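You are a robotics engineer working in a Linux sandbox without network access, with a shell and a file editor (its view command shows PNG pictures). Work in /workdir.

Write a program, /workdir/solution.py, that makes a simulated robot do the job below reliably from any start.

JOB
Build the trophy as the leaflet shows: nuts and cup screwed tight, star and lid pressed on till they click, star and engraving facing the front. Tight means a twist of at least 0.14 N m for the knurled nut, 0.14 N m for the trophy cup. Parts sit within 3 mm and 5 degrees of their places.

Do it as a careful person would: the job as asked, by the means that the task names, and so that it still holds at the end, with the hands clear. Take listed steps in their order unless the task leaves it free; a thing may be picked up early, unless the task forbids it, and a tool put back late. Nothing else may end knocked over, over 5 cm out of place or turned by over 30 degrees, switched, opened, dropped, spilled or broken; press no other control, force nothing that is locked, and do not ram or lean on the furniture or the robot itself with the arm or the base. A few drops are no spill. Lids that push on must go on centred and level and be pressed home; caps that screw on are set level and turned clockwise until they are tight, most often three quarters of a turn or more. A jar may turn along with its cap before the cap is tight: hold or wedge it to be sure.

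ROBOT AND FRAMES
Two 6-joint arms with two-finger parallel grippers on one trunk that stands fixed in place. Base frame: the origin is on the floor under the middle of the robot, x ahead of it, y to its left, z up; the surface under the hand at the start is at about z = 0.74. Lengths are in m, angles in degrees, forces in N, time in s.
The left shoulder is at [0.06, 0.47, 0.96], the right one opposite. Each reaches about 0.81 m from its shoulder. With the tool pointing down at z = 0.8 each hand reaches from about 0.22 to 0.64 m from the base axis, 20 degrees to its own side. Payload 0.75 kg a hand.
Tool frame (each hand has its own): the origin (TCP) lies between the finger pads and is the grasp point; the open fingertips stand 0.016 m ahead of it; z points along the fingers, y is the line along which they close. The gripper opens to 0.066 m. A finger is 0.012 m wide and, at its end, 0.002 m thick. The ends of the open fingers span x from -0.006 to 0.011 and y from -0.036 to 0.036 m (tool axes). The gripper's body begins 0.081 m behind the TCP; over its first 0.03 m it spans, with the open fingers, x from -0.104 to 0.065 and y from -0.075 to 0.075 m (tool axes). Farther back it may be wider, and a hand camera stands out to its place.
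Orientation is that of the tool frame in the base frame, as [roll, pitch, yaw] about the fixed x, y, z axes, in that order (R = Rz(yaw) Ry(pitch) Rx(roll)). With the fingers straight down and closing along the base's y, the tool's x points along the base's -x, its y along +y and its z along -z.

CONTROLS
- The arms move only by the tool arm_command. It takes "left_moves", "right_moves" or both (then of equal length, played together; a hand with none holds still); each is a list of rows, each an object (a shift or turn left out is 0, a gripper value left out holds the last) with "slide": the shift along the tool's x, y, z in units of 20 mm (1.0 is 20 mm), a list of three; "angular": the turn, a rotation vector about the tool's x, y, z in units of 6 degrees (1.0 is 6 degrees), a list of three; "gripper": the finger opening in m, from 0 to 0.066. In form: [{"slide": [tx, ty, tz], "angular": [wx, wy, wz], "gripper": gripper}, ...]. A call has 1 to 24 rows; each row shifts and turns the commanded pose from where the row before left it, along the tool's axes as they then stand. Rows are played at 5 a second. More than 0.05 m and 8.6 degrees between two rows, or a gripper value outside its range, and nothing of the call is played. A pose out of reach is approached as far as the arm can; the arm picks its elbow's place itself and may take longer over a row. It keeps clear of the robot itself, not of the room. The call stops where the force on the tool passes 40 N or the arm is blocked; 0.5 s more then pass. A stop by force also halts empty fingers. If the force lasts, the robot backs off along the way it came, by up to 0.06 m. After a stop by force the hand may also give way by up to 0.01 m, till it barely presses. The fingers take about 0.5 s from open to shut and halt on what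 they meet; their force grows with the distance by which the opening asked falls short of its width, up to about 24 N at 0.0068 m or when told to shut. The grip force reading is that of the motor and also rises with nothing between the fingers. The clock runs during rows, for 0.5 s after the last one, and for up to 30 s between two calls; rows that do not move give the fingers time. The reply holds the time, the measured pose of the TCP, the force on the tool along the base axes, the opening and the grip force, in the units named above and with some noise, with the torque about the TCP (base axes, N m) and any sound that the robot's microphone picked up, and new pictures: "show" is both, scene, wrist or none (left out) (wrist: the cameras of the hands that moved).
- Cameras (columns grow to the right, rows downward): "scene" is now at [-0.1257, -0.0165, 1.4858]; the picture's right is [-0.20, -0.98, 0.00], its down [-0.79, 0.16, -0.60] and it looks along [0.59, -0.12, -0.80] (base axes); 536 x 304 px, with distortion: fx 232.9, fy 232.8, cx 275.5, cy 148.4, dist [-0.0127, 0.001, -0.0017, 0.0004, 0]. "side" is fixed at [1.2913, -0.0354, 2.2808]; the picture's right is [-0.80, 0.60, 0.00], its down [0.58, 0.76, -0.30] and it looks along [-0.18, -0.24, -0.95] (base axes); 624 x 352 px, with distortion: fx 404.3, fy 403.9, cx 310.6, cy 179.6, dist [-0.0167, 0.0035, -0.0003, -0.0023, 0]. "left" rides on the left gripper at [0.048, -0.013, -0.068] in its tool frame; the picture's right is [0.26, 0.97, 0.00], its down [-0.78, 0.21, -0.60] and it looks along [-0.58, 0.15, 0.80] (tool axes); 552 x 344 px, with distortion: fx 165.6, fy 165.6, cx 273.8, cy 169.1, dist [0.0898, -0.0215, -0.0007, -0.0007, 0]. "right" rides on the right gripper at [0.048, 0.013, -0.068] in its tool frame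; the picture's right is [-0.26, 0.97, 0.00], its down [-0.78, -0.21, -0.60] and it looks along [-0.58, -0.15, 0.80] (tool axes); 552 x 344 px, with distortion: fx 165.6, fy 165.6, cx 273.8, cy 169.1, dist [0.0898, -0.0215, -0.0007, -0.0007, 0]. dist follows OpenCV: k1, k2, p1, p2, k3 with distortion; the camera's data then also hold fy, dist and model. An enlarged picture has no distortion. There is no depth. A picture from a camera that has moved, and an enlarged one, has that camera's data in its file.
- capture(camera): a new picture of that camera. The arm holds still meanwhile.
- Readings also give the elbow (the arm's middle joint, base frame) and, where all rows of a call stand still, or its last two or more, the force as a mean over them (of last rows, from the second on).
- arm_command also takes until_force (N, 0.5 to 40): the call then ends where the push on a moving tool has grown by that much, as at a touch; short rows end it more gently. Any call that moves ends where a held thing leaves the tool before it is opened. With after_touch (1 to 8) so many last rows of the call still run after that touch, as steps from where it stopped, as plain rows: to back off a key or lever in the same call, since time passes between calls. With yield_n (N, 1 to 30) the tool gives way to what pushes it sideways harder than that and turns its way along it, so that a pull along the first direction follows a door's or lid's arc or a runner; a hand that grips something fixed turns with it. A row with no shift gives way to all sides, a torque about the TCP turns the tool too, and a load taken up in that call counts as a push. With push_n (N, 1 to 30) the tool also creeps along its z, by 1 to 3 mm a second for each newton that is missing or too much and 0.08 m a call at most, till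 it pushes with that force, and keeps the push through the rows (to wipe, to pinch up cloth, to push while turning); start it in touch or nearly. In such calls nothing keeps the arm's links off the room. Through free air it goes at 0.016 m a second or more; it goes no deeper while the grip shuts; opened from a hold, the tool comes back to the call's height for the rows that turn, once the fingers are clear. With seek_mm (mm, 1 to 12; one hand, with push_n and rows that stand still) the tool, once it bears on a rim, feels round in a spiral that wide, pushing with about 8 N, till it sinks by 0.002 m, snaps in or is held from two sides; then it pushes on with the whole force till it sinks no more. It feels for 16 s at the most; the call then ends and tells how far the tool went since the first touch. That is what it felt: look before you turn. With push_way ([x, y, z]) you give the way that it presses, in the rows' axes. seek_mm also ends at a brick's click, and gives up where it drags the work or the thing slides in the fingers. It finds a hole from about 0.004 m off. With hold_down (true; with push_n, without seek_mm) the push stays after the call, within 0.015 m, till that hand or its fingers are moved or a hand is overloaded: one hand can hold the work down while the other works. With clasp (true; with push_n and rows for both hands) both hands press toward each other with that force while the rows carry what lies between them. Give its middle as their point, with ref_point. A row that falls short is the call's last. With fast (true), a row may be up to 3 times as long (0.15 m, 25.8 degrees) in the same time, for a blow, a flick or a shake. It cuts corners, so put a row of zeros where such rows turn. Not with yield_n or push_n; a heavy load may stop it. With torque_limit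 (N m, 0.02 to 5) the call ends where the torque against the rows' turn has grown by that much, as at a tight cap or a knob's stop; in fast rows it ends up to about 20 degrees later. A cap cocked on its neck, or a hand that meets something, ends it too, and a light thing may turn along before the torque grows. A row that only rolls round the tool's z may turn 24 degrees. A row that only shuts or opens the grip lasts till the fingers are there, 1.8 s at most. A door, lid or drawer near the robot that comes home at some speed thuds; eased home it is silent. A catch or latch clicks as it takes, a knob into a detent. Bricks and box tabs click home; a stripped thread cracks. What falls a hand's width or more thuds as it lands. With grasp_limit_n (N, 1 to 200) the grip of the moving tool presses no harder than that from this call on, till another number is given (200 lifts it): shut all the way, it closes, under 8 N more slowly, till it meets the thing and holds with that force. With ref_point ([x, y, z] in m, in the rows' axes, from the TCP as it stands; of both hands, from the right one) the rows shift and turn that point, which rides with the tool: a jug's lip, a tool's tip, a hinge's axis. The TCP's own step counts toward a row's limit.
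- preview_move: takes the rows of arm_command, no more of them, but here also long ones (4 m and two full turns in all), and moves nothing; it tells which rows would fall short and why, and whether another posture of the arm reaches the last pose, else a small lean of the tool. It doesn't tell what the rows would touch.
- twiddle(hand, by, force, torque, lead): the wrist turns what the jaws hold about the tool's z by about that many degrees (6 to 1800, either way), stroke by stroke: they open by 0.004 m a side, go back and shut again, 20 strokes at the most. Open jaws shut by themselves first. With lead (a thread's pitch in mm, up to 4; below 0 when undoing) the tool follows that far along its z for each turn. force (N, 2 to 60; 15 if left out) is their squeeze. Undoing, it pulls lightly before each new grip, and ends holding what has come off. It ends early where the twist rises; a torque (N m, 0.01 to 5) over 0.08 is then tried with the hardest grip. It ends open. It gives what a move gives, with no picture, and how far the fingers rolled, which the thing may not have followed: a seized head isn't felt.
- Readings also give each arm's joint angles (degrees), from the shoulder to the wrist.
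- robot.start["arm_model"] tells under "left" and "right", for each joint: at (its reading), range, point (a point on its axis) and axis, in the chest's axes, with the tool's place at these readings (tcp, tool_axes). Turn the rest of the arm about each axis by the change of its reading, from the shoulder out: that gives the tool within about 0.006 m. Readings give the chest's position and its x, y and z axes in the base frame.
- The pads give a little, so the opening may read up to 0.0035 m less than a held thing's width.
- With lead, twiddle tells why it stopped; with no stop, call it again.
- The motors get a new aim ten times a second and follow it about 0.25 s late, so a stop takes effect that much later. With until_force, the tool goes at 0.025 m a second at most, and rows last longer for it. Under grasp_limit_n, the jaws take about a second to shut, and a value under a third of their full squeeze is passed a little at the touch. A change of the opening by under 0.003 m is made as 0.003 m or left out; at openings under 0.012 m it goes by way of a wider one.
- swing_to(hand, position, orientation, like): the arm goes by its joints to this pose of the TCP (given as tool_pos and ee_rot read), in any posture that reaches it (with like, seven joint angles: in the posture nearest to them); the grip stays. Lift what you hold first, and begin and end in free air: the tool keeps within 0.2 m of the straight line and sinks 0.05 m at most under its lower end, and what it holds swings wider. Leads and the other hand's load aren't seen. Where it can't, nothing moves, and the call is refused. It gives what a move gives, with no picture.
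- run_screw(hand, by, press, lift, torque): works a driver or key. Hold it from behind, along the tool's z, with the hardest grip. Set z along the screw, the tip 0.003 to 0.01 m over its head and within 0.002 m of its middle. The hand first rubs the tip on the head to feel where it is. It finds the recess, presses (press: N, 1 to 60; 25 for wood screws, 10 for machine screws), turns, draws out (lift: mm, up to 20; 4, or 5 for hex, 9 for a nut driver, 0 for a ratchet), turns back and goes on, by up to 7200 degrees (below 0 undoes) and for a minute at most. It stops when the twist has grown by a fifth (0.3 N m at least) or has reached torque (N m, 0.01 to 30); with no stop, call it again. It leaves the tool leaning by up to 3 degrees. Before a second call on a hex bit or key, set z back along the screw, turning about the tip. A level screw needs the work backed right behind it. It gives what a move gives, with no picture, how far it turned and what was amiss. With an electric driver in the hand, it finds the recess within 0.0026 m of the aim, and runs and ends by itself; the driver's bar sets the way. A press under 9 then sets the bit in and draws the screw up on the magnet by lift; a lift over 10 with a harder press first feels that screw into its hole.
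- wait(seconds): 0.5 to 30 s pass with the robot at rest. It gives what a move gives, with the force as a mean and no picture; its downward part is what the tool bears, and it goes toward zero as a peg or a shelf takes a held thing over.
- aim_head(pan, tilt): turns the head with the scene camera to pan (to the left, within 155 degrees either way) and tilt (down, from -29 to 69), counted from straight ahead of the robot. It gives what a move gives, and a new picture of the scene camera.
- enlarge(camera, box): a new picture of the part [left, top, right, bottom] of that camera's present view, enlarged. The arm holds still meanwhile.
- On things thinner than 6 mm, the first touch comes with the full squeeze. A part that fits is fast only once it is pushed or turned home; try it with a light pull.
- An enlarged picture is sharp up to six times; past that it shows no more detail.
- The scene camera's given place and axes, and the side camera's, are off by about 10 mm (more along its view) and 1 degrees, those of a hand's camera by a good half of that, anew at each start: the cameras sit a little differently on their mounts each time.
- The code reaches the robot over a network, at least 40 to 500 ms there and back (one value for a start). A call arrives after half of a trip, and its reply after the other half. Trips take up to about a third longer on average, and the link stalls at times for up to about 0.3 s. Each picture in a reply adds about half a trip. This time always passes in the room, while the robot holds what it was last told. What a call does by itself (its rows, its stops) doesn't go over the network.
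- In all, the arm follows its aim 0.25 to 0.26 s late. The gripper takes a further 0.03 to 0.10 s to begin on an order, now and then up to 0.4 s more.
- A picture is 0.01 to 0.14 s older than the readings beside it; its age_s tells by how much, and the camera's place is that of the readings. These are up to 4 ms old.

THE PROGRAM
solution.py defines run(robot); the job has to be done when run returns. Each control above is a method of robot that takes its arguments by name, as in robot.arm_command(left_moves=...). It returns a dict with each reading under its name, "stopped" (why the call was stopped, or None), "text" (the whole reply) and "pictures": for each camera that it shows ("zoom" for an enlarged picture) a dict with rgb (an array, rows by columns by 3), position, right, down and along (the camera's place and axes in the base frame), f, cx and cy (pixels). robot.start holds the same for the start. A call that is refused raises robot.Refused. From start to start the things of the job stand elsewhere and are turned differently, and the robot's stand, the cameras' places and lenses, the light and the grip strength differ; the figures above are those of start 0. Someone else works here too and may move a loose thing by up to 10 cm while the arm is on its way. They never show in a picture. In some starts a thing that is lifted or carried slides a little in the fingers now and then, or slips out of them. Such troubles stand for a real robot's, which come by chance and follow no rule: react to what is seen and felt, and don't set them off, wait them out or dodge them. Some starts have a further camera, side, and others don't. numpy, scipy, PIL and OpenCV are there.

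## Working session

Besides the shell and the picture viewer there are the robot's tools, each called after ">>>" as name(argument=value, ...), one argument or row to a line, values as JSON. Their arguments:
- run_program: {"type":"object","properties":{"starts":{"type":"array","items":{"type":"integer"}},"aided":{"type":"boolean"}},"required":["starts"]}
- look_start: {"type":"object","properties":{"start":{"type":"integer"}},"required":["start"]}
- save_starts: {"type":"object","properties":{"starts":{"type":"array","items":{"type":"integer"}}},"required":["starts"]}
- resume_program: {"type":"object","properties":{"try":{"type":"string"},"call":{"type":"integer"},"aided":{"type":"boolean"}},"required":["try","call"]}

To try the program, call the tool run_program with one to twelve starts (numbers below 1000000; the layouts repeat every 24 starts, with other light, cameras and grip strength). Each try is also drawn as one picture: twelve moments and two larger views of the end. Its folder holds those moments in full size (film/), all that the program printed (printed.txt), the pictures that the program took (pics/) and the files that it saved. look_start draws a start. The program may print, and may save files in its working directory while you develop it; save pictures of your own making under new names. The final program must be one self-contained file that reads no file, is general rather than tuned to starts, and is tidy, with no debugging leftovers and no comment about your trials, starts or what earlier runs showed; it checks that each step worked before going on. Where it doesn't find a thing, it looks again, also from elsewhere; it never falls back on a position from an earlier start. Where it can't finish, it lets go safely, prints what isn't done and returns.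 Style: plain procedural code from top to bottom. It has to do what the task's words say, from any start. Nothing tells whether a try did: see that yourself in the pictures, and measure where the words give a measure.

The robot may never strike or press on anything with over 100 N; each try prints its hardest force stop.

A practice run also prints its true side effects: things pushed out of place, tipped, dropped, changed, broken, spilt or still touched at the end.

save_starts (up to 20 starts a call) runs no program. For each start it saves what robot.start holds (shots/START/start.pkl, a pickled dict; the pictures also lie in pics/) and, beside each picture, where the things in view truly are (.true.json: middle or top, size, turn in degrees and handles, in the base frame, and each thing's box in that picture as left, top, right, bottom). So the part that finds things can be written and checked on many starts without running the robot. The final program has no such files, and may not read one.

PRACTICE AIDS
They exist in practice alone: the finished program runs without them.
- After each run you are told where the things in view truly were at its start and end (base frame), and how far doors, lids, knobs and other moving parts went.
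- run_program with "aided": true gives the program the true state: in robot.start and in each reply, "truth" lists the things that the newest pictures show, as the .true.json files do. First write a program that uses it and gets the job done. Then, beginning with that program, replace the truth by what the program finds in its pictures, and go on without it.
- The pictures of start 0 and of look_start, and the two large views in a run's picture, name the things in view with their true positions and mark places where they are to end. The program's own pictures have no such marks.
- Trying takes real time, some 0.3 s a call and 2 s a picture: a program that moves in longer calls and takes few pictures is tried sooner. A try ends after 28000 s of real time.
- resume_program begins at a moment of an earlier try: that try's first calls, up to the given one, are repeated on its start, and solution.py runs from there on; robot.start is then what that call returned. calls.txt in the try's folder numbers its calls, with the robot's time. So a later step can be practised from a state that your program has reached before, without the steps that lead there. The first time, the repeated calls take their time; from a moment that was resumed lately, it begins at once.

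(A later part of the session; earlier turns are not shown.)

```bash
cd /workdir; mkdir -p dev; cat > dev/truth.py <<'EOF'
import json,glob
def things(s):
    th={}
    for f in glob.glob(f'/workdir/shots/{s}/pics/*.true.json'):
        for t in json.load(open(f))['things']:
            k=(t['name'],tuple(t['centre']))
            if k not in th: th[k]=t
    return [th[k] for k in sorted(th)]
EOF
python3 - <<'EOF'
import sys; sys.path.insert(0,'dev')
from truth import things
import collections, glob, pickle
by=collections.defaultdict(list)
for s in range(20):
    T=things(s)
    b=[t for t in T if t['name']=='trophy base'][0]
    st=pickle.load(open(f'shots/{s}/start.pkl','rb'))
    print(s,len(T),b['centre'],b['yaw'],b['size'], list(st['pictures']), st['left_tool_pos'], st['right_tool_pos'], st.get('chest position'), st['head pan, tilt'] if 'head pan, tilt' in st else None)
    for t in T:
        by[t['name']].append((s,t,b))
for n,l in by.items():
    print('==',n, set(tuple(t['size']) for s,t,b in l))
    print('  '+'; '.join('%d:(%.3f %.3f %.3f) y%d t%d'%(s,t['centre'][0],t['centre'][1],t['centre'][2],t['yaw'],t['tilt']) for s,t,b in l))
EOF
```

```text
0 15 [0.56, -0.065, 0.821] -90.0 [0.17, 0.11, 0.137] ['scene', 'right', 'left', 'side'] [0.3405, 0.0976, 1.0236] [0.3766, -0.2804, 1.0254] [0.0001, -0.0, 0.9599] [-11.5, 53.2]
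1 16 [0.51, -0.115, 0.821] -90.0 [0.17, 0.11, 0.137] ['scene', 'right', 'left', 'side'] [0.3526, 0.0379, 1.0076] [0.4291, -0.2735, 1.0136] [0.0, 0.0, 0.9601] [-19.4, 51.3]
2 15 [0.51, -0.015, 0.821] -90.0 [0.17, 0.11, 0.137] ['scene', 'right', 'left', 'side'] [0.2723, 0.1005, 1.0587] [0.3175, -0.1565, 1.0325] [-0.0001, -0.0001, 0.9599] [4.6, 51.3]
3 15 [0.51, 0.085, 0.821] -90.0 [0.17, 0.11, 0.137] ['scene', 'right', 'left', 'side'] [0.2736, 0.0967, 1.089] [0.317, -0.1571, 1.0731] [0.0, -0.0001, 0.9599] [20.7, 58.2]
4 16 [0.51, -0.065, 0.821] -90.0 [0.17, 0.11, 0.137] ['scene', 'right', 'left', 'side'] [0.351, 0.0449, 0.9988] [0.3523, -0.2261, 1.0621] [0.0001, -0.0, 0.96] [0.6, 53.9]
5 16 [0.51, 0.035, 0.821] -90.0 [0.17, 0.11, 0.137] ['scene', 'right', 'left', 'side'] [0.3445, 0.0819, 1.0216] [0.3487, -0.231, 1.0247] [-0.0, -0.0, 0.9601] [16.9, 53.7]
6 16 [0.51, -0.015, 0.821] -90.0 [0.17, 0.11, 0.137] ['scene', 'right', 'left', 'side'] [0.3412, 0.0939, 0.974] [0.3219, -0.1478, 1.0638] [-0.0001, -0.0, 0.9598] [3.9, 45.2]
7 15 [0.51, 0.085, 0.821] -90.0 [0.17, 0.11, 0.137] ['scene', 'right', 'left', 'side'] [0.3299, 0.257, 1.09] [0.3631, -0.6671, 0.9627] [-0.0, 0.0001, 0.96] [22.7, 56.3]
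8 16 [0.51, 0.035, 0.821] -90.0 [0.17, 0.11, 0.137] ['scene', 'right', 'left', 'side'] [0.3416, 0.0931, 1.0044] [0.4188, -0.3216, 1.055] [-0.0001, -0.0, 0.96] [-1.8, 51.1]
9 15 [0.56, 0.035, 0.821] -90.0 [0.17, 0.11, 0.137] ['scene', 'right', 'left', 'side'] [0.2784, 0.0823, 1.0572] [0.3304, -0.127, 1.0056] [-0.0001, 0.0, 0.9601] [-5.7, 56.4]
10 16 [0.51, -0.015, 0.821] -90.0 [0.17, 0.11, 0.137] ['scene', 'right', 'left', 'side'] [0.3527, 0.0286, 0.9732] [0.3501, -0.3318, 1.0217] [-0.0001, -0.0002, 0.9599] [-1.1, 54.3]
11 16 [0.51, -0.015, 0.821] -90.0 [0.17, 0.11, 0.137] ['scene', 'right', 'left', 'side'] [0.3978, 0.1288, 0.9745] [0.3192, -0.1536, 1.051] [-0.0, -0.0001, 0.9599] [9.9, 51.1]
12 16 [0.51, 0.085, 0.821] -90.0 [0.17, 0.11, 0.137] ['scene', 'right', 'left', 'side'] [0.322, 0.1474, 1.033] [0.3973, -0.13, 0.9737] [-0.0, -0.0003, 0.9602] [13.9, 56.1]
13 16 [0.51, 0.085, 0.821] -90.0 [0.17, 0.11, 0.137] ['scene', 'right', 'left', 'side'] [0.3712, 0.1917, 1.002] [0.3245, -0.1432, 1.0459] [0.0001, 0.0001, 0.96] [22.1, 43.2]
14 16 [0.51, 0.085, 0.821] -90.0 [0.17, 0.11, 0.137] ['scene', 'right', 'left', 'side'] [0.3827, 0.1676, 0.9748] [0.2747, -0.0922, 1.058] [-0.0, -0.0002, 0.9601] [4.9, 42.6]
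15 16 [0.51, 0.085, 0.821] -90.0 [0.17, 0.11, 0.137] ['scene', 'right', 'left', 'side'] [0.3233, 0.1455, 1.0144] [0.3432, -0.0858, 0.9741] [0.0001, -0.0001, 0.9599] [-2.8, 60.2]
16 16 [0.51, -0.065, 0.821] -90.0 [0.17, 0.11, 0.137] ['scene', 'right', 'left', 'side'] [0.2836, 0.061, 1.0676] [0.3787, -0.2837, 1.0095] [-0.0001, -0.0001, 0.9601] [-18.3, 52.5]
17 16 [0.51, 0.085, 0.821] -90.0 [0.17, 0.11, 0.137] ['scene', 'right', 'left', 'side'] [0.3331, 0.1208, 1.053] [0.3297, -0.1281, 1.0177] [-0.0003, 0.0, 0.96] [21.1, 54.8]
18 16 [0.51, -0.015, 0.821] -90.0 [0.17, 0.11, 0.137] ['scene', 'right', 'left', 'side'] [0.3511, 0.0469, 0.9972] [0.3469, -0.2345, 1.0395] [0.0001, -0.0, 0.9602] [-13.1, 54.1]
19 15 [0.51, -0.015, 0.821] -90.0 [0.17, 0.11, 0.137] ['scene', 'right', 'left', 'side'] [0.2694, 0.1078, 1.0785] [0.3074, -0.1766, 1.0726] [-0.0003, -0.0001, 0.9599] [1.1, 56.7]
== engraved plate {(0.08, 0.004, 0.032)}
  0:(0.595 0.235 0.768) y-90 t0; 1:(0.545 0.185 0.768) y-90 t0; 2:(0.545 0.285 0.768) y-90 t0; 3:(0.545 0.385 0.768) y-90 t0; 4:(0.545 0.235 0.768) y-90 t0; 5:(0.545 0.335 0.768) y-90 t0; 6:(0.545 0.285 0.768) y-90 t0; 7:(0.545 0.385 0.768) y-90 t0; 8:(0.545 0.335 0.768) y-90 t0; 9:(0.595 0.335 0.768) y-90 t0; 10:(0.545 0.285 0.768) y-90 t0; 11:(0.545 0.285 0.768) y-90 t0; 12:(0.545 0.385 0.768) y-90 t0; 13:(0.545 0.385 0.768) y-90 t0; 14:(0.545 0.385 0.768) y-90 t0; 15:(0.545 0.385 0.768) y-90 t0; 16:(0.545 0.235 0.768) y-90 t0; 17:(0.545 0.385 0.768) y-90 t0; 18:(0.545 0.285 0.768) y-90 t0; 19:(0.545 0.285 0.768) y-90 t0
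== flat collar {(0.038, 0.036, 0.008)}
  0:(0.498 -0.429 0.756) y-110 t0; 1:(0.643 -0.529 0.756) y-30 t0; 2:(0.437 -0.425 0.756) y-36 t0; 3:(0.362 -0.175 0.744) y-85 t0; 4:(0.406 -0.170 0.756) y-140 t0; 5:(0.332 -0.166 0.744) y-133 t0; 6:(0.384 -0.351 0.753) y-95 t31; 7:(0.650 -0.298 0.756) y-64 t0; 8:(0.431 -0.255 0.756) y-169 t0; 9:(0.634 -0.390 0.756) y-2 t0; 10:(0.459 -0.220 0.756) y-85 t0; 11:(0.556 -0.412 0.756) y-115 t0; 12:(0.590 -0.304 0.756) y173 t0; 13:(0.556 -0.181 0.756) y151 t0; 14:(0.542 -0.103 0.756) y-125 t0; 15:(0.387 0.056 0.754) y159 t39; 16:(0.385 -0.231 0.754) y170 t33; 17:(0.391 -0.306 0.756) y-21 t0; 18:(0.421 -0.398 0.756) y-130 t0; 19:(0.305 -0.306 0.744) y90 t0
== knurled nut {(0.024, 0.023, 0.013)}
  0:(0.500 -0.315 0.758) y-90 t0; 0:(0.500 0.185 0.758) y-90 t0; 1:(0.443 0.104 0.758) y93 t0; 1:(0.450 -0.365 0.758) y-90 t0; 2:(0.443 0.202 0.758) y-22 t0; 2:(0.450 -0.265 0.758) y-90 t0; 3:(0.450 -0.165 0.758) y-90 t0; 3:(0.468 0.304 0.758) y77 t0; 4:(0.450 0.185 0.758) y-90 t0; 4:(0.465 -0.333 0.758) y165 t0; 5:(0.450 -0.215 0.758) y-90 t0; 5:(0.453 0.243 0.758) y-143 t0; 6:(0.438 0.251 0.758) y-18 t0; 6:(0.452 -0.248 0.758) y-73 t0; 7:(0.450 -0.165 0.758) y-90 t0; 7:(0.450 0.335 0.758) y-90 t0; 8:(0.450 -0.204 0.758) y-118 t0; 8:(0.450 0.285 0.758) y-90 t0; 9:(0.500 -0.215 0.758) y-90 t0; 9:(0.500 0.285 0.758) y-90 t0; 10:(0.432 -0.280 0.758) y-87 t0; 10:(0.450 0.157 0.758) y71 t0; 11:(0.431 -0.284 0.758) y80 t0; 11:(0.450 0.235 0.758) y-90 t0; 12:(0.450 -0.165 0.758) y-90 t0; 12:(0.450 0.335 0.758) y-90 t0; 13:(0.430 -0.176 0.758) y136 t0; 13:(0.449 0.293 0.758) y-89 t0; 14:(0.450 -0.165 0.758) y-90 t0; 14:(0.459 0.276 0.758) y26 t0; 15:(0.450 -0.165 0.758) y-90 t0; 15:(0.457 0.315 0.758) y-135 t0; 16:(0.450 0.185 0.758) y-90 t0; 16:(0.459 -0.330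 0.758) y46 t0; 17:(0.450 -0.165 0.758) y-90 t0; 17:(0.452 0.295 0.758) y-141 t0; 18:(0.450 -0.265 0.758) y-90 t0; 18:(0.451 0.164 0.758) y-102 t0; 19:(0.450 -0.265 0.758) y-90 t0; 19:(0.450 0.235 0.758) y-90 t0
== short column {(0.026, 0.025, 0.032)}
  0:(0.624 -0.409 0.768) y-72 t0; 1:(0.648 -0.117 0.768) y-69 t0; 2:(0.430 -0.186 0.768) y136 t0; 3:(0.528 -0.368 0.752) y-2 t90; 4:(0.567 -0.338 0.768) y-128 t0; 5:(0.434 -0.134 0.768) y-85 t0; 6:(0.366 -0.294 0.756) y-113 t0; 7:(0.616 0.106 0.768) y-76 t0; 8:(0.600 -0.339 0.768) y179 t0; 9:(0.486 -0.357 0.768) y-89 t0; 10:(0.406 -0.386 0.768) y23 t0; 11:(0.361 -0.099 0.756) y-17 t0; 12:(0.363 -0.238 0.756) y119 t0; 13:(0.480 -0.291 0.768) y-78 t0; 14:(0.415 -0.304 0.768) y100 t0; 15:(0.612 -0.040 0.768) y155 t0; 16:(0.438 -0.460 0.768) y106 t0; 17:(0.466 -0.313 0.768) y147 t0; 18:(0.582 -0.273 0.768) y-1 t0; 19:(0.495 -0.268 0.768) y-74 t0
== small riser {(0.036, 0.034, 0.014)}
  0:(0.695 -0.158 0.759) y49 t0; 1:(0.407 -0.461 0.759) y154 t0; 2:(0.354 -0.313 0.747) y4 t0; 3:(0.538 -0.063 0.759) y127 t0; 4:(0.544 -0.416 0.759) y28 t0; 5:(0.499 -0.286 0.759) y38 t0; 6:(0.586 -0.408 0.759) y-95 t0; 7:(0.585 -0.243 0.759) y179 t0; 8:(0.506 -0.108 0.759) y-167 t0; 9:(0.529 -0.302 0.759) y-159 t0; 10:(0.371 -0.108 0.747) y5 t0; 11:(0.455 -0.398 0.759) y133 t0; 12:(0.547 -0.053 0.759) y95 t0; 13:(0.432 -0.308 0.759) y176 t0; 14:(0.626 -0.312 0.759) y50 t0; 15:(0.482 -0.215 0.759) y-38 t0; 16:(0.660 -0.453 0.759) y-112 t0; 17:(0.363 -0.050 0.747) y35 t0; 18:(0.584 -0.421 0.759) y50 t0; 19:(0.627 -0.398 0.759) y116 t0
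== star ornament {(0.04, 0.025, 0.061)}
  0:(0.421 -0.003 0.749) y-7 t100; 1:(0.519 0.034 0.761) y-18 t100; 2:(0.352 0.231 0.749) y-128 t100; 3:(0.493 0.506 0.756) y27 t90; 4:(0.616 0.058 0.761) y-95 t100; 5:(0.565 0.236 0.761) y-147 t100; 6:(0.543 0.215 0.761) y-139 t100; 7:(0.581 0.230 0.761) y-64 t100; 8:(0.449 0.411 0.761) y-91 t100; 9:(0.415 0.067 0.755) y-93 t112; 10:(0.430 0.357 0.761) y-66 t100; 11:(0.638 0.119 0.761) y171 t100; 12:(0.539 0.248 0.761) y14 t100; 13:(0.521 0.475 0.761) y-166 t100; 14:(0.514 0.446 0.761) y85 t100; 15:(0.420 0.438 0.761) y101 t100; 16:(0.464 0.131 0.761) y-168 t100; 17:(0.384 0.384 0.756) y-51 t114; 18:(0.358 0.273 0.754) y-87 t109; 19:(0.604 0.030 0.761) y-161 t100
== tall column {(0.034, 0.032, 0.07)}
  0:(0.371 -0.241 0.756) y-91 t90; 0:(0.547 0.231 0.787) y-118 t0; 1:(0.356 -0.228 0.775) y23 t0; 1:(0.373 0.226 0.775) y-122 t0; 2:(0.371 0.020 0.775) y55 t0; 2:(0.564 -0.138 0.787) y-19 t0; 3:(0.405 0.377 0.787) y-100 t0; 3:(0.604 -0.324 0.787) y-30 t0; 4:(0.360 -0.310 0.775) y174 t0; 4:(0.518 0.107 0.787) y-168 t0; 5:(0.644 -0.362 0.787) y-109 t0; 5:(0.657 -0.096 0.787) y42 t0; 6:(0.397 0.366 0.787) y130 t0; 6:(0.576 -0.290 0.787) y59 t0; 7:(0.358 0.092 0.775) y-56 t0; 7:(0.550 -0.297 0.787) y-114 t0; 8:(0.452 -0.381 0.787) y-105 t0; 8:(0.596 -0.003 0.787) y-95 t0; 9:(0.447 0.266 0.787) y-65 t0; 9:(0.653 0.164 0.787) y117 t0; 10:(0.336 -0.280 0.756) y90 t90; 10:(0.502 0.224 0.787) y-84 t0; 11:(0.372 -0.269 0.775) y107 t0; 11:(0.410 0.166 0.787) y126 t0; 12:(0.329 0.247 0.756) y-99 t90; 12:(0.493 -0.164 0.787) y-98 t0; 13:(0.437 -0.045 0.787) y-95 t0; 13:(0.504 -0.040 0.787) y1 t0; 14:(0.398 -0.014 0.787) y-64 t0; 14:(0.632 0.037 0.787) y151 t0; 15:(0.425 -0.278 0.787) y-165 t0; 15:(0.641 0.190 0.787) y72 t0; 16:(0.487 -0.441 0.787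) y-72 t0; 16:(0.642 -0.001 0.787) y-54 t0; 17:(0.461 0.215 0.787) y118 t0; 17:(0.535 -0.319 0.787) y-92 t0; 18:(0.328 -0.193 0.756) y-89 t90; 18:(0.510 -0.139 0.787) y-73 t0; 19:(0.399 -0.083 0.787) y53 t0; 19:(0.404 0.240 0.787) y-78 t0
== trophy base {(0.17, 0.11, 0.137)}
  0:(0.560 -0.065 0.821) y-90 t0; 1:(0.510 -0.115 0.821) y-90 t0; 2:(0.510 -0.015 0.821) y-90 t0; 3:(0.510 0.085 0.821) y-90 t0; 4:(0.510 -0.065 0.821) y-90 t0; 5:(0.510 0.035 0.821) y-90 t0; 6:(0.510 -0.015 0.821) y-90 t0; 7:(0.510 0.085 0.821) y-90 t0; 8:(0.510 0.035 0.821) y-90 t0; 9:(0.560 0.035 0.821) y-90 t0; 10:(0.510 -0.015 0.821) y-90 t0; 11:(0.510 -0.015 0.821) y-90 t0; 12:(0.510 0.085 0.821) y-90 t0; 13:(0.510 0.085 0.821) y-90 t0; 14:(0.510 0.085 0.821) y-90 t0; 15:(0.510 0.085 0.821) y-90 t0; 16:(0.510 -0.065 0.821) y-90 t0; 17:(0.510 0.085 0.821) y-90 t0; 18:(0.510 -0.015 0.821) y-90 t0; 19:(0.510 -0.015 0.821) y-90 t0
== trophy cup {(0.054, 0.054, 0.066)}
  0:(0.695 -0.265 0.785) y-90 t0; 1:(0.646 -0.347 0.776) y-109 t78; 2:(0.625 -0.238 0.776) y-163 t78; 3:(0.645 -0.115 0.785) y-90 t0; 4:(0.654 -0.271 0.776) y115 t78; 5:(0.645 -0.165 0.785) y-90 t0; 6:(0.645 -0.215 0.785) y-90 t0; 7:(0.653 -0.128 0.776) y-173 t78; 8:(0.659 -0.178 0.776) y48 t78; 9:(0.695 -0.165 0.785) y-90 t0; 10:(0.645 -0.215 0.785) y-90 t0; 11:(0.656 -0.229 0.776) y-123 t78; 12:(0.665 -0.147 0.776) y-29 t78; 13:(0.646 -0.127 0.776) y112 t78; 14:(0.645 -0.115 0.785) y-90 t0; 15:(0.645 -0.115 0.785) y-90 t0; 16:(0.645 -0.265 0.785) y-90 t0; 17:(0.653 -0.110 0.776) y-19 t78; 18:(0.644 -0.207 0.776) y-46 t78; 19:(0.650 -0.204 0.776) y178 t78
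== trophy lid {(0.056, 0.055, 0.039)}
  0:(0.695 -0.375 0.771) y-90 t0; 1:(0.645 -0.425 0.771) y-90 t0; 2:(0.645 -0.325 0.771) y-90 t0; 3:(0.626 -0.216 0.771) y115 t0; 4:(0.645 -0.375 0.771) y-90 t0; 5:(0.645 -0.275 0.771) y-90 t0; 6:(0.645 -0.325 0.771) y-90 t0; 7:(0.653 -0.212 0.771) y-81 t0; 8:(0.645 -0.275 0.771) y-90 t0; 9:(0.685 -0.252 0.771) y147 t0; 10:(0.636 -0.350 0.771) y-131 t0; 11:(0.645 -0.325 0.771) y-90 t0; 12:(0.645 -0.225 0.771) y-90 t0; 13:(0.645 -0.225 0.771) y-90 t0; 14:(0.645 -0.225 0.771) y-90 t0; 15:(0.645 -0.225 0.771) y-90 t0; 16:(0.645 -0.375 0.771) y-90 t0; 17:(0.636 -0.193 0.771) y-39 t0; 18:(0.652 -0.342 0.771) y-133 t0; 19:(0.643 -0.296 0.771) y32 t0
== upper deck {(0.156, 0.052, 0.078)}
  0:(0.690 0.225 0.799) y-90 t0; 1:(0.640 0.175 0.799) y-90 t0; 2:(0.640 0.275 0.799) y-90 t0; 3:(0.640 0.375 0.799) y-90 t0; 4:(0.640 0.225 0.799) y-90 t0; 5:(0.640 0.325 0.799) y-90 t0; 6:(0.640 0.275 0.799) y-90 t0; 7:(0.640 0.375 0.799) y-90 t0; 8:(0.640 0.325 0.799) y-90 t0; 9:(0.690 0.325 0.799) y-90 t0; 10:(0.640 0.275 0.799) y-90 t0; 11:(0.640 0.275 0.799) y-90 t0; 12:(0.640 0.375 0.799) y-90 t0; 13:(0.640 0.375 0.799) y-90 t0; 14:(0.640 0.375 0.799) y-90 t0; 15:(0.640 0.375 0.799) y-90 t0; 16:(0.640 0.225 0.799) y-90 t0; 17:(0.640 0.375 0.799) y-90 t0; 18:(0.640 0.275 0.799) y-90 t0; 19:(0.640 0.275 0.799) y-90 t0
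== wide column foot {(0.046, 0.044, 0.012)}
  0:(0.429 -0.122 0.754) y104 t21; 0:(0.444 0.095 0.758) y33 t0; 1:(0.345 -0.092 0.746) y49 t0; 1:(0.402 -0.003 0.758) y-108 t0; 2:(0.485 0.141 0.758) y-177 t0; 2:(0.653 -0.117 0.758) y136 t0; 3:(0.468 0.406 0.758) y130 t0; 3:(0.610 0.118 0.758) y-140 t0; 4:(0.406 0.095 0.758) y46 t0; 4:(0.553 -0.492 0.758) y-113 t0; 5:(0.317 -0.041 0.746) y-88 t0; 5:(0.516 -0.129 0.758) y-21 t0; 6:(0.384 -0.080 0.756) y-37 t27; 6:(0.550 0.369 0.758) y95 t0; 7:(0.396 -0.085 0.758) y111 t0; 7:(0.509 0.471 0.758) y-96 t0; 8:(0.419 0.074 0.758) y-93 t0; 8:(0.611 -0.096 0.758) y115 t0; 9:(0.448 -0.038 0.758) y-70 t0; 9:(0.554 -0.150 0.758) y-167 t0; 10:(0.341 -0.021 0.746) y84 t0; 10:(0.514 -0.436 0.758) y-65 t0; 11:(0.318 0.087 0.746) y115 t0; 11:(0.611 0.036 0.758) y-91 t0; 12:(0.411 0.107 0.758) y152 t0; 12:(0.678 0.171 0.758) y93 t0; 13:(0.396 0.056 0.758) y-77 t0; 13:(0.604 -0.296 0.758) y164 t0; 14:(0.330 0.079 0.746) y-160 t0; 14:(0.554 -0.342 0.758) y28 t0; 15:(0.386 0.248 0.757) y2 t30; 15:(0.608 0.101 0.758) y-89 t0; 16:(0.275 -0.338 0.746) y-131 t0; 16:(0.386 0.243 0.756) y91 t31; 17:(0.386 -0.139 0.757) y-135 t30; 17:(0.666 0.191 0.758) y102 t0; 18:(0.308 0.113 0.746) y-30 t0; 18:(0.397 0.054 0.758) y77 t0; 19:(0.384 0.151 0.756) y103 t27; 19:(0.492 -0.422 0.758) y24 t0
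== red job board {(0.86, 0.53, 0.02)}
  1:(0.655 -0.115 0.750) y-90 t0; 4:(0.655 -0.065 0.750) y-90 t0; 5:(0.655 0.035 0.750) y-90 t0; 6:(0.655 -0.015 0.750) y-90 t0; 8:(0.655 0.035 0.750) y-90 t0; 10:(0.655 -0.015 0.750) y-90 t0; 11:(0.655 -0.015 0.750) y-90 t0; 12:(0.655 0.085 0.750) y-90 t0; 13:(0.655 0.085 0.750) y-90 t0; 14:(0.655 0.085 0.750) y-90 t0; 15:(0.655 0.085 0.750) y-90 t0; 16:(0.655 -0.065 0.750) y-90 t0; 17:(0.655 0.085 0.750) y-90 t0; 18:(0.655 -0.015 0.750) y-90 t0
```

```bash
cd /workdir; cat > solution.py <<'EOF'
import numpy as np, pickle
from scipy.spatial.transform import Rotation as Rot
from PIL import Image
def pose(r,h):
    return np.array(r[h+'_tool_pos']), Rot.from_euler('xyz', r[h+'_ee_rot'], degrees=True).as_matrix()
def rows(p,R,p1,R1):
    rv=Rot.from_matrix(R.T@R1).as_rotvec()
    n=int(max(1,np.ceil(np.linalg.norm(p1-p)/0.03),np.ceil(np.degrees(np.linalg.norm(rv))/8)))
    out=[];Rc=R
    for i in range(n):
        out.append({'slide':list(Rc.T@(p1-p)/n/0.02),'angular':list(np.degrees(rv)/n/6)})
        Rc=Rc@Rot.from_rotvec(rv/n).as_matrix()
    return out
def proj(pic,P):
    d=np.array(P)-pic['position']
    return pic['cx']+pic['f']*d@pic['right']/(d@pic['along']), pic['cy']+pic['f']*d@pic['down']/(d@pic['along'])
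def run(robot):
    r = robot.start
    p,R=pose(r,'left')
    r=robot.arm_command(left_moves=rows(p,R,np.array([0.3,0.5,1.05]),R))
    print(r['text'])
    r = robot.aim_head(pan=6, tilt=35)
    pic=r['pictures']['scene']
    for y in (0.25,0.05):
      for z in (0.96,0.83):
        u,v=proj(pic,[0.8,y,z])
        r = robot.enlarge(camera='scene', box=[int(u-40),int(v-23),int(u+40),int(v+23)])
    for P in ([0.56,-0.065,0.8],[0.65,0.23,0.78],[0.69,-0.3,0.78]):
        u,v=proj(pic,P)
        r = robot.enlarge(camera='scene', box=[int(u-44),int(v-25),int(u+44),int(v+25)])
    p,R=pose(r,'left')
    R1=Rot.from_euler('y',-40,degrees=True).as_matrix()@np.diag([-1.,1,-1])
    rw=rows(p,R,np.array([0.56,0.2,1.0]),R1)
    r=robot.arm_command(left_moves=rw,show='both')
    print(r['text'])
EOF
```

```text
(no output)
```

>>> run_program(
  starts=[0],
  aided=true,
)

```text
start 0: the program crashed; ended at 6 s after 9 calls; force stops 0; side effects: none; picture: runs/003_start0/film.png
truly, at the start (base frame, m): wide column foot middle [0.444, 0.095, 0.758], turned 33.0 degrees; tall column middle [0.547, 0.231, 0.787], turned -118.0 degrees; wide column foot middle [0.429, -0.122, 0.754], turned 104.0 degrees; tall column middle [0.371, -0.241, 0.756], turned -91.0 degrees; upper deck middle [0.69, 0.225, 0.799], turned -90.0 degrees; small riser middle [0.695, -0.158, 0.759], turned 49.0 degrees; short column middle [0.624, -0.409, 0.768], turned -72.0 degrees; flat collar middle [0.498, -0.429, 0.756], turned -110.0 degrees; engraved plate middle [0.595, 0.235, 0.768], turned -90.0 degrees; knurled nut middle [0.5, 0.185, 0.758], turned -90.0 degrees; knurled nut middle [0.5, -0.315, 0.758], turned -90.0 degrees; star ornament middle [0.421, -0.003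, 0.749], turned -7.0 degrees; trophy cup middle [0.695, -0.265, 0.785], turned -90.0 degrees; trophy lid middle [0.695, -0.375, 0.771], turned -90.0 degrees; trophy base middle [0.56, -0.065, 0.821], turned -90.0 degrees
truly, at the end (base frame, m): wide column foot middle [0.444, 0.095, 0.758], turned 33.0 degrees; tall column middle [0.547, 0.231, 0.787], turned -118.0 degrees; wide column foot middle [0.429, -0.122, 0.754], turned 104.0 degrees; tall column middle [0.371, -0.241, 0.756], turned -91.0 degrees; upper deck middle [0.69, 0.225, 0.799], turned -90.0 degrees; small riser middle [0.695, -0.158, 0.759], turned 49.0 degrees; short column middle [0.624, -0.409, 0.768], turned -72.0 degrees; flat collar middle [0.498, -0.429, 0.756], turned -110.0 degrees; engraved plate middle [0.595, 0.235, 0.768], turned -90.0 degrees; knurled nut middle [0.5, 0.185, 0.758], turned -90.0 degrees; knurled nut middle [0.5, -0.315, 0.758], turned -90.0 degrees; star ornament middle [0.421, -0.003, 0.749], turned -7.0 degrees; trophy cup middle [0.695, -0.265, 0.785], turned -90.0 degrees; trophy lid middle [0.695, -0.375, 0.771], turned -90.0 degrees; trophy base middle [0.56, -0.065, 0.821], turned -90.0 degrees
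clock: 3.4
left_tool_pos: [0.3016, 0.4995, 1.0468]
left_ee_rot: [-179.5, -0.7, 179.8]
left_ft_force: [10.8, 0.9, 3.7]
left_ft_torque: [0.13, -0.35, 0.0]
left_grip_width: 0.066
left_finger_force: 0.0
left_joint angles: [-7.3, -21.3, 0.0, 114.1, 0.4, 88.1, -7.5]
left_elbow: [0.0069, 0.4628, 1.2611]
right_tool_pos: [0.3763, -0.2801, 1.0253]
right_ee_rot: [-179.7, -0.6, -179.9]
right_ft_force: [-0.3, 0.6, 1.6]
right_ft_torque: [-0.1, 0.03, 0.01]
right_grip_width: 0.066
right_finger_force: 0.1
right_joint angles: [31.0, 2.6, 0.0, 93.5, 0.0, 84.6, 30.8]
right_elbow: [0.1229, -0.4321, 1.257]
left joints allow a turn about the tool's z of: [160.0, -180.0]
chest position: [0.0001, -0.0, 0.9599]
chest axes: [[1.0, 0.0, 0.0], [0.0, 1.0, 0.0], [0.0, 0.0, 1.0]]
head pan, tilt: [-11.5, 53.2]
Traceback (most recent call last):
  File "solution.py", line 31, in run
    p,R=pose(r,'left')
        ~~~~^^^^^^^^^^
  File "solution.py", line 5, in pose
    return np.array(r[h+'_tool_pos']), Rot.from_euler('xyz', r[h+'_ee_rot'], degrees=True).as_matrix()
                    ~^^^^^^^^^^^^^^^
KeyError: 'left_tool_pos'
```

```bash
cd /workdir; cat > dev/mont.py <<'EOF'
import sys
from PIL import Image, ImageDraw
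def mont(files,out,cols=2,scale=1.0,rot=0):
    ims=[Image.open(f).convert('RGB') for f in files]
    if rot: ims=[i.rotate(rot,expand=True) for i in ims]
    ims=[i.resize((int(i.width*scale),int(i.height*scale)),Image.LANCZOS) for i in ims]
    w=max(i.width for i in ims);h=max(i.height for i in ims)
    rows=(len(ims)+cols-1)//cols
    M=Image.new('RGB',(w*cols,h*rows))
    for k,i in enumerate(ims):
        ImageDraw.Draw(i).text((3,3),files[k].split('/')[-1],fill=(0,255,0))
        M.paste(i,((k%cols)*w,(k//cols)*h))
    M.save(out)
if __name__=='__main__':
    import argparse
    a=argparse.ArgumentParser();a.add_argument('f',nargs='+');a.add_argument('-o',default='/tmp/m.png');a.add_argument('-c',type=int,default=2);a.add_argument('-s',type=float,default=1);a.add_argument('-r',type=int,default=0)
    a=a.parse_args();mont(a.f,a.o,a.c,a.s,a.r)
EOF
ls runs/003_start0/pics; python3 dev/mont.py runs/003_start0/pics/00[2-9]*.png -c 2 -s 1.3
```

```text
000_left.json
000_left.png
000_right.json
000_right.png
000_scene.json
000_scene.png
000_side.json
000_side.png
002_scene.json
002_scene.png
003_zoom.json
003_zoom.png
004_zoom.json
004_zoom.png
005_zoom.json
005_zoom.png
006_zoom.json
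006_zoom.png
007_zoom.json
007_zoom.png
008_zoom.json
008_zoom.png
009_zoom.json
009_zoom.png
```

View /tmp/m.png

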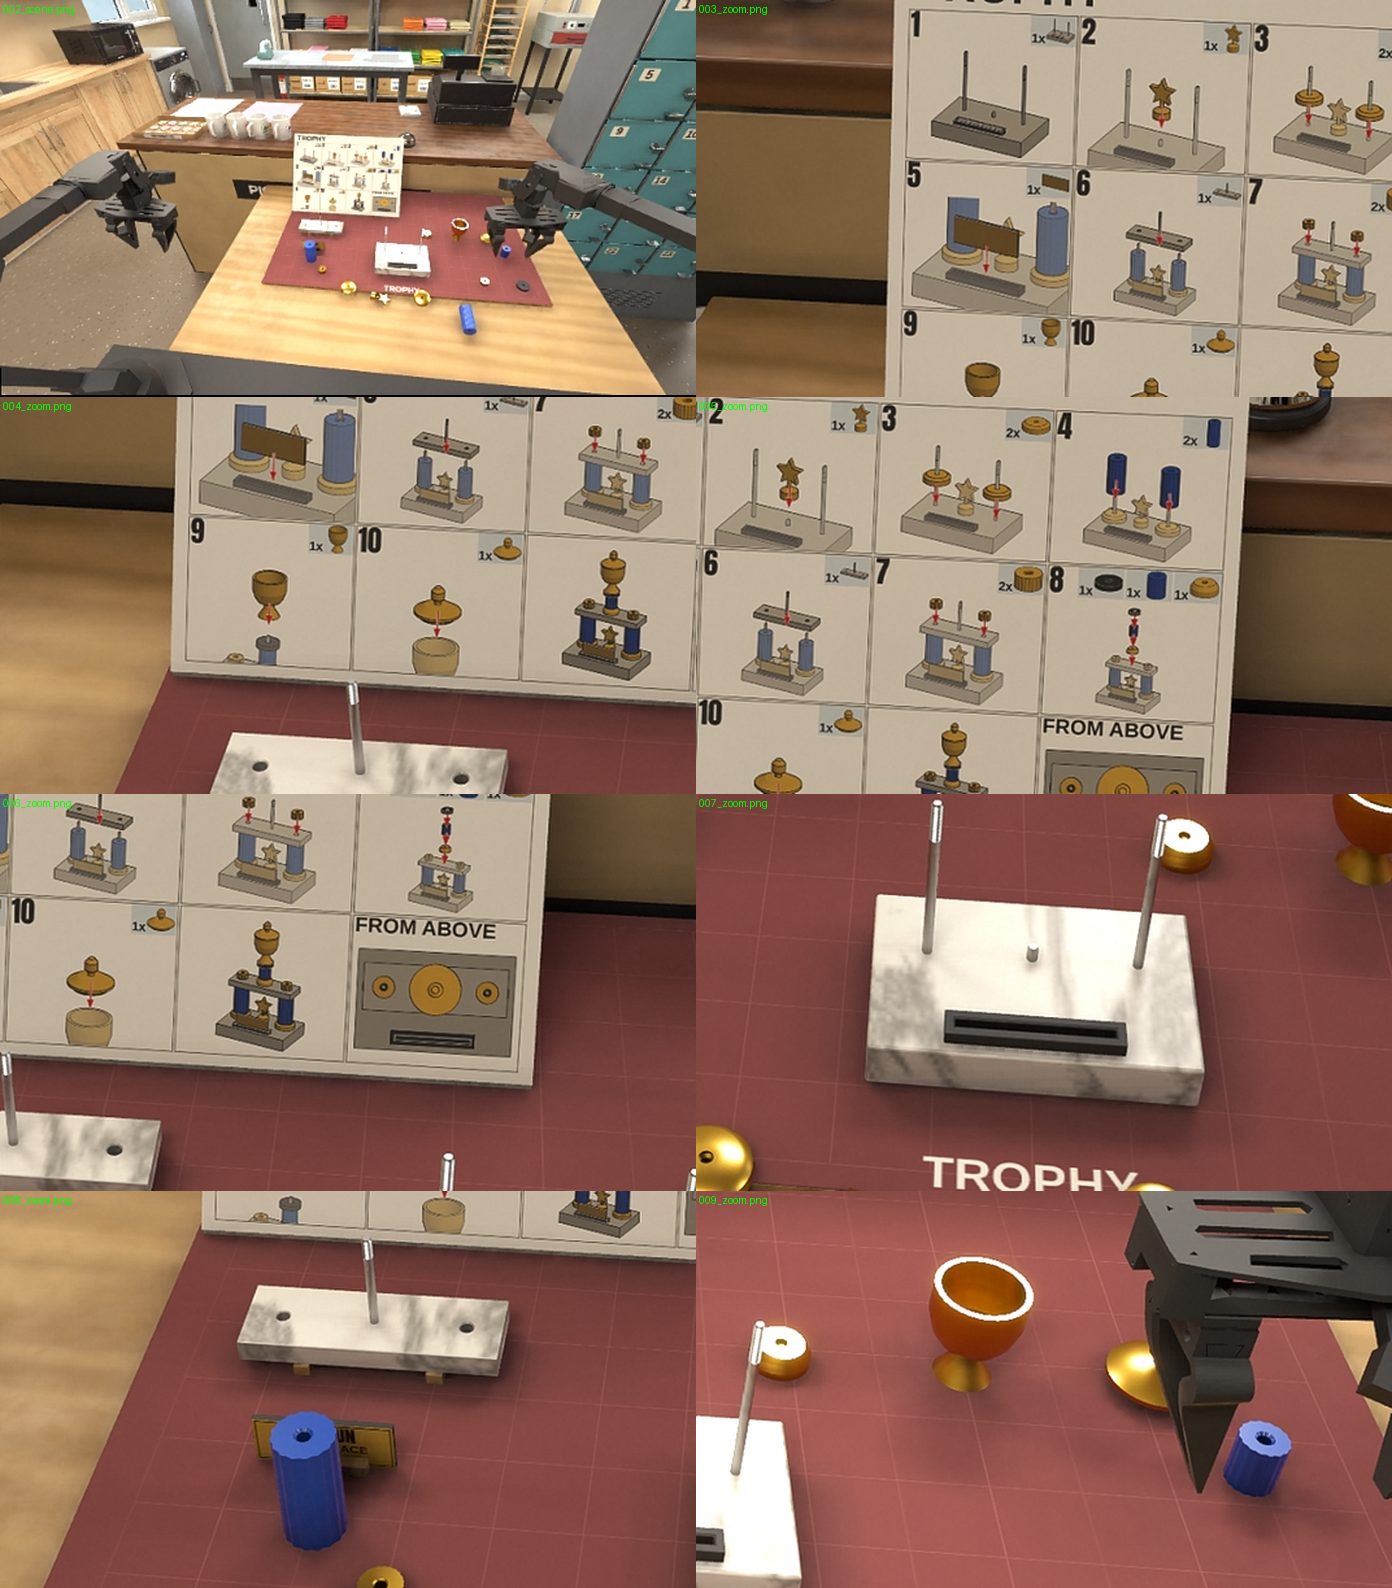

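```bash
cd /workdir; python3 - <<'EOF'
import pickle, numpy as np
from PIL import Image, ImageDraw
ims=[]
for s in range(20):
    st=pickle.load(open(f'shots/{s}/start.pkl','rb'))
    im=Image.fromarray(st['pictures']['scene']['rgb']).resize((402,228))
    ImageDraw.Draw(im).text((3,3),str(s),fill=(0,255,0))
    ims.append(im)
    p=st['pictures']
    print(s,[(k,p[k]['rgb'].shape[:2],p[k]['f']) for k in p], np.round(p['scene']['position'],3))
M=Image.new('RGB',(402*4,228*5))
for k,i in enumerate(ims): M.paste(i,((k%4)*402,(k//4)*228))
M.save('/tmp/m.png')
EOF
```

```text
0 [('scene', (304, 536), 232.9), ('right', (344, 552), 165.6), ('left', (344, 552), 165.6), ('side', (352, 624), 404.3)] [-0.126 -0.016  1.486]
1 [('scene', (304, 536), 254.0), ('right', (344, 552), 165.6), ('left', (344, 552), 165.6), ('side', (352, 624), 387.5)] [-0.126 -0.028  1.489]
2 [('scene', (304, 536), 212.8), ('right', (344, 552), 165.6), ('left', (344, 552), 165.6), ('side', (352, 624), 377.1)] [-0.122  0.007  1.489]
3 [('scene', (304, 536), 200.5), ('right', (344, 552), 165.6), ('left', (344, 552), 165.6), ('side', (352, 624), 362.6)] [-0.135  0.027  1.479]
4 [('scene', (304, 536), 251.0), ('right', (344, 552), 165.6), ('left', (344, 552), 165.6), ('side', (352, 624), 374.9)] [-1.250e-01  1.000e-03  1.485e+00]
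5 [('scene', (304, 536), 213.0), ('right', (344, 552), 165.6), ('left', (344, 552), 165.6), ('side', (352, 624), 383.7)] [-0.128  0.024  1.485]
6 [('scene', (304, 536), 226.0), ('right', (344, 552), 165.6), ('left', (344, 552), 165.6), ('side', (352, 624), 348.5)] [-0.115  0.006  1.498]
7 [('scene', (304, 536), 203.5), ('right', (344, 552), 165.6), ('left', (344, 552), 165.6), ('side', (352, 624), 462.5)] [-0.134  0.03   1.481]
8 [('scene', (304, 536), 261.7), ('right', (344, 552), 165.6), ('left', (344, 552), 165.6), ('side', (352, 624), 358.2)] [-0.122 -0.003  1.489]
9 [('scene', (304, 536), 209.8), ('right', (344, 552), 165.6), ('left', (344, 552), 165.6), ('side', (352, 624), 421.3)] [-0.127 -0.008  1.479]
10 [('scene', (304, 536), 244.6), ('right', (344, 552), 165.6), ('left', (344, 552), 165.6), ('side', (352, 624), 401.6)] [-0.125 -0.002  1.484]
11 [('scene', (304, 536), 257.5), ('right', (344, 552), 165.6), ('left', (344, 552), 165.6), ('side', (352, 624), 357.9)] [-0.123  0.015  1.489]
12 [('scene', (304, 536), 241.6), ('right', (344, 552), 165.6), ('left', (344, 552), 165.6), ('side', (352, 624), 339.1)] [-0.13   0.019  1.482]
13 [('scene', (304, 536), 195.4), ('right', (344, 552), 165.6), ('left', (344, 552), 165.6), ('side', (352, 624), 375.4)] [-0.12   0.035  1.501]
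14 [('scene', (304, 536), 232.9), ('right', (344, 552), 165.6), ('left', (344, 552), 165.6), ('side', (352, 624), 397.7)] [-0.113  0.008  1.502]
15 [('scene', (304, 536), 214.6), ('right', (344, 552), 165.6), ('left', (344, 552), 165.6), ('side', (352, 624), 363.5)] [-0.133 -0.004  1.476]
16 [('scene', (304, 536), 236.7), ('right', (344, 552), 165.6), ('left', (344, 552), 165.6), ('side', (352, 624), 366.1)] [-0.128 -0.026  1.487]
17 [('scene', (304, 536), 194.8), ('right', (344, 552), 165.6), ('left', (344, 552), 165.6), ('side', (352, 624), 334.4)] [-0.131  0.029  1.484]
18 [('scene', (304, 536), 264.9), ('right', (344, 552), 165.6), ('left', (344, 552), 165.6), ('side', (352, 624), 373.8)] [-0.127 -0.019  1.484]
19 [('scene', (304, 536), 210.0), ('right', (344, 552), 165.6), ('left', (344, 552), 165.6), ('side', (352, 624), 372.2)] [-0.128  0.002  1.481]
```

View /tmp/m.png

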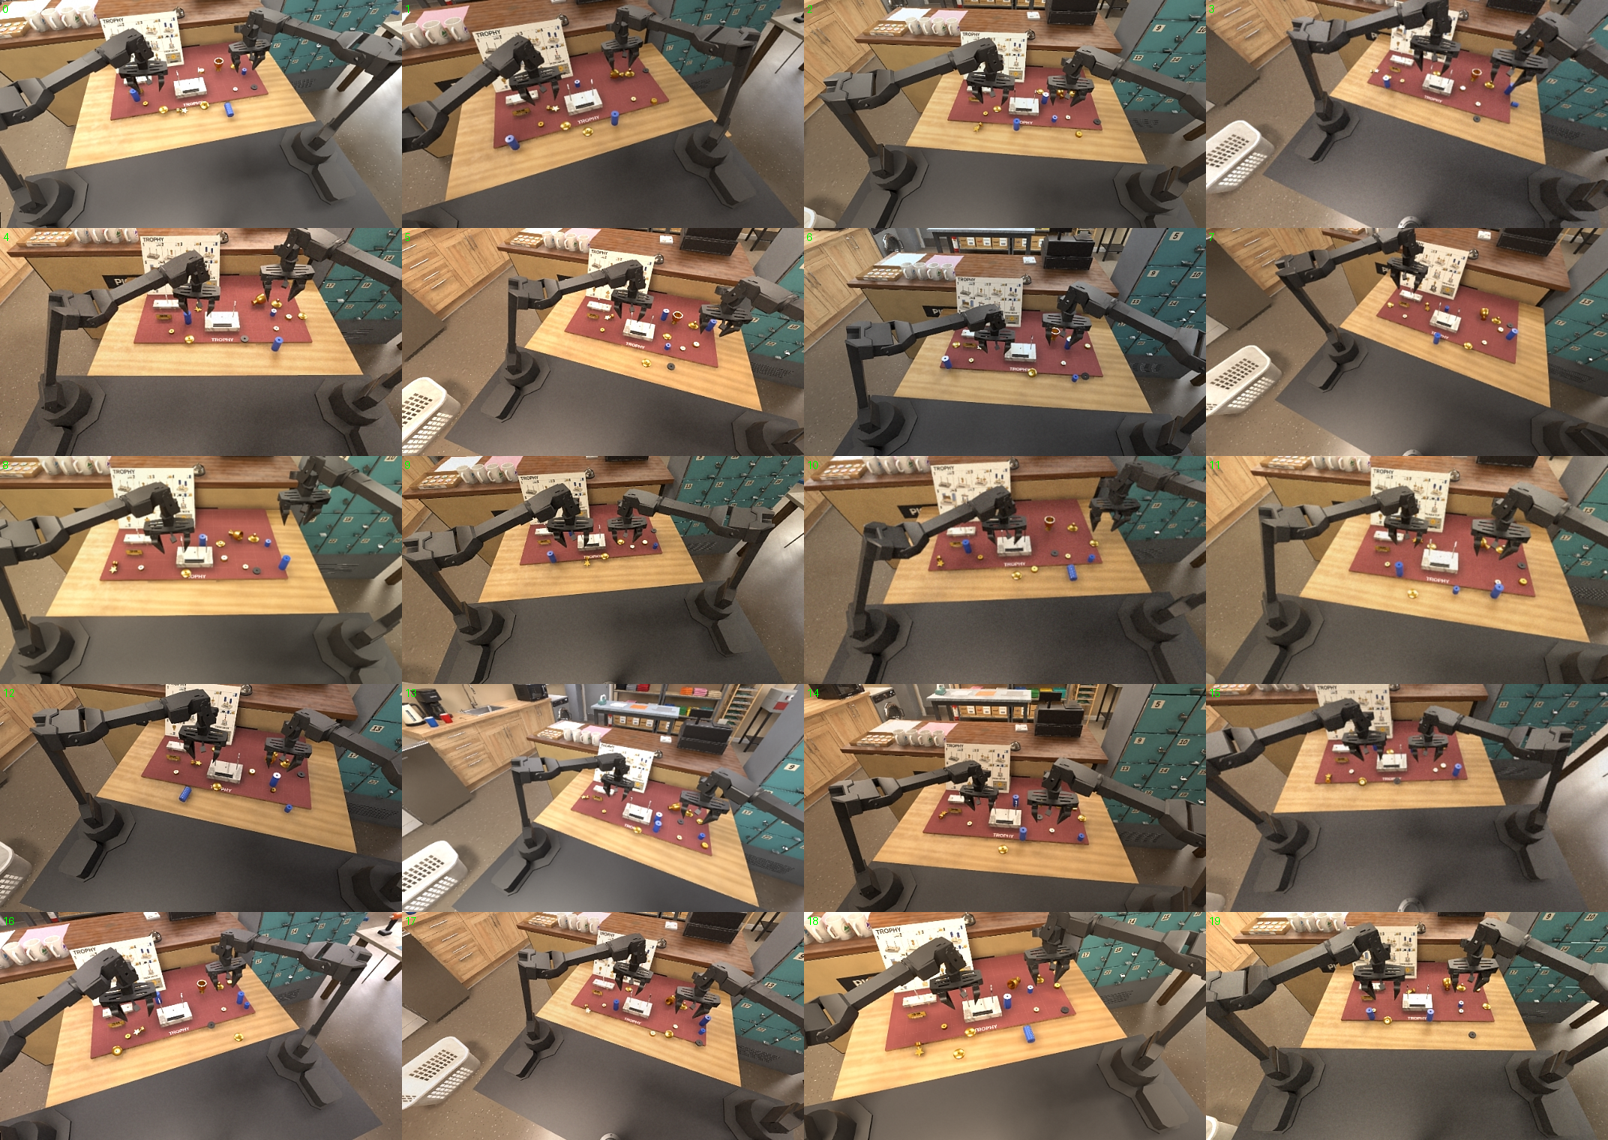

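```bash
cd /workdir; cat > dev/explib.py <<'EOF'
import numpy as np, pickle, time
from scipy.spatial.transform import Rotation as Rot
np.set_printoptions(precision=4, suppress=True, linewidth=160)
def pose(r,h):
    return np.array(r[h+'_tool_pos']), Rot.from_euler('xyz', r[h+'_ee_rot'], degrees=True).as_matrix()
def rows(p,R,p1,R1,step=0.03,ang=8):
    p1=np.array(p1,float)
    rv=Rot.from_matrix(R.T@R1).as_rotvec()
    n=int(max(1,np.ceil(np.linalg.norm(p1-p)/step),np.ceil(np.degrees(np.linalg.norm(rv))/ang)))
    out=[];Rc=R
    for i in range(n):
        out.append({'slide':list(Rc.T@(p1-p)/n/0.02),'angular':list(np.degrees(rv)/n/6)})
        Rc=Rc@Rot.from_rotvec(rv/n).as_matrix()
    return out
def proj(pic,P):
    d=np.array(P)-pic['position']
    return pic['cx']+pic['f']*d@pic['right']/(d@pic['along']), pic['cy']+pic['f']*d@pic['down']/(d@pic['along'])
def Rz(a): return Rot.from_euler('z',a,degrees=True).as_matrix()
def Ry(a): return Rot.from_euler('y',a,degrees=True).as_matrix()
def Rx(a): return Rot.from_euler('x',a,degrees=True).as_matrix()
DOWN=np.diag([-1.,1,-1])
def lean(az,th,up=False):
    R=Rz(az)@Ry(-th)@DOWN
    return R@Rz(180) if up else R
LAST={}
def goto(robot,h,p1,R1,**kw):
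    p,R=pose(LAST['r'],h)
    rw=rows(p,R,p1,R1)
    while rw:
        LAST['r']=robot.arm_command(**{h+'_moves':rw[:24]},**kw); rw=rw[24:]
    return LAST['r']
def zoom(robot,cam,pic,P,k=6):
    u,v=proj(pic,P); H,W=pic['rgb'].shape[:2]
    w,h=W/k/2,H/k/2
    u=np.clip(u,w,W-w); v=np.clip(v,h,H-h)
    return robot.enlarge(camera=cam, box=[int(u-w),int(v-h),int(u+w),int(v+h)])['pictures']['zoom']
EOF
cat > dev/e1.py <<'EOF'
def run(robot):
    LAST['r']=r=robot.start
    h='right'
    t=time.time()
    for i in range(3):
        r=robot.arm_command(right_moves=[{}]); print('zero',r['right_tool_pos'],r['right_ee_rot'],r['clock'])
    for d in (0.5,0.5,0.5,0.5,1,1,1,-1,-1,-1,-1,2,2,-2,-2,-2):
        r=robot.arm_command(right_moves=[{'slide':[0,d/20,0]}]); print('y',d,r['right_tool_pos'],r['right_ee_rot'],r['clock'])
    for d in (1,1,1,-1,-1,-1,-1,2,2,-2,-2,-2):
        r=robot.arm_command(right_moves=[{'slide':[0,0,d/20]}]); print('z',d,r['right_tool_pos'],r['right_ee_rot'],r['clock'])
    for d in (1,1,1,-1,-1,-1,-1,2,2,-2,-2,-2):
        r=robot.arm_command(right_moves=[{'slide':[d/20,0,0]}]); print('x',d,r['right_tool_pos'],r['right_ee_rot'],r['clock'])
    print(time.time()-t)
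    LAST['r']=r
    goto(robot,'left',[0.3,0.5,1.05],DOWN)
    P=np.array([0.35,-0.15,1.05])
    r=robot.aim_head(pan=-17,tilt=36); pic=r['pictures']['scene']
    for a in (0,60,120,150,-60,-120):
        r=goto(robot,'right',P,Rz(a)@DOWN)
        print(a,r['right_tool_pos'],r['right_ee_rot'],r['right_joint angles'])
        zoom(robot,'scene',pic,P+[0,0,0.09],2.2)
        if a==150: goto(robot,'right',P,Rz(40)@DOWN)
    print(time.time()-t)
EOF
cat dev/explib.py dev/e1.py > solution.py
```

```text
(no output)
```

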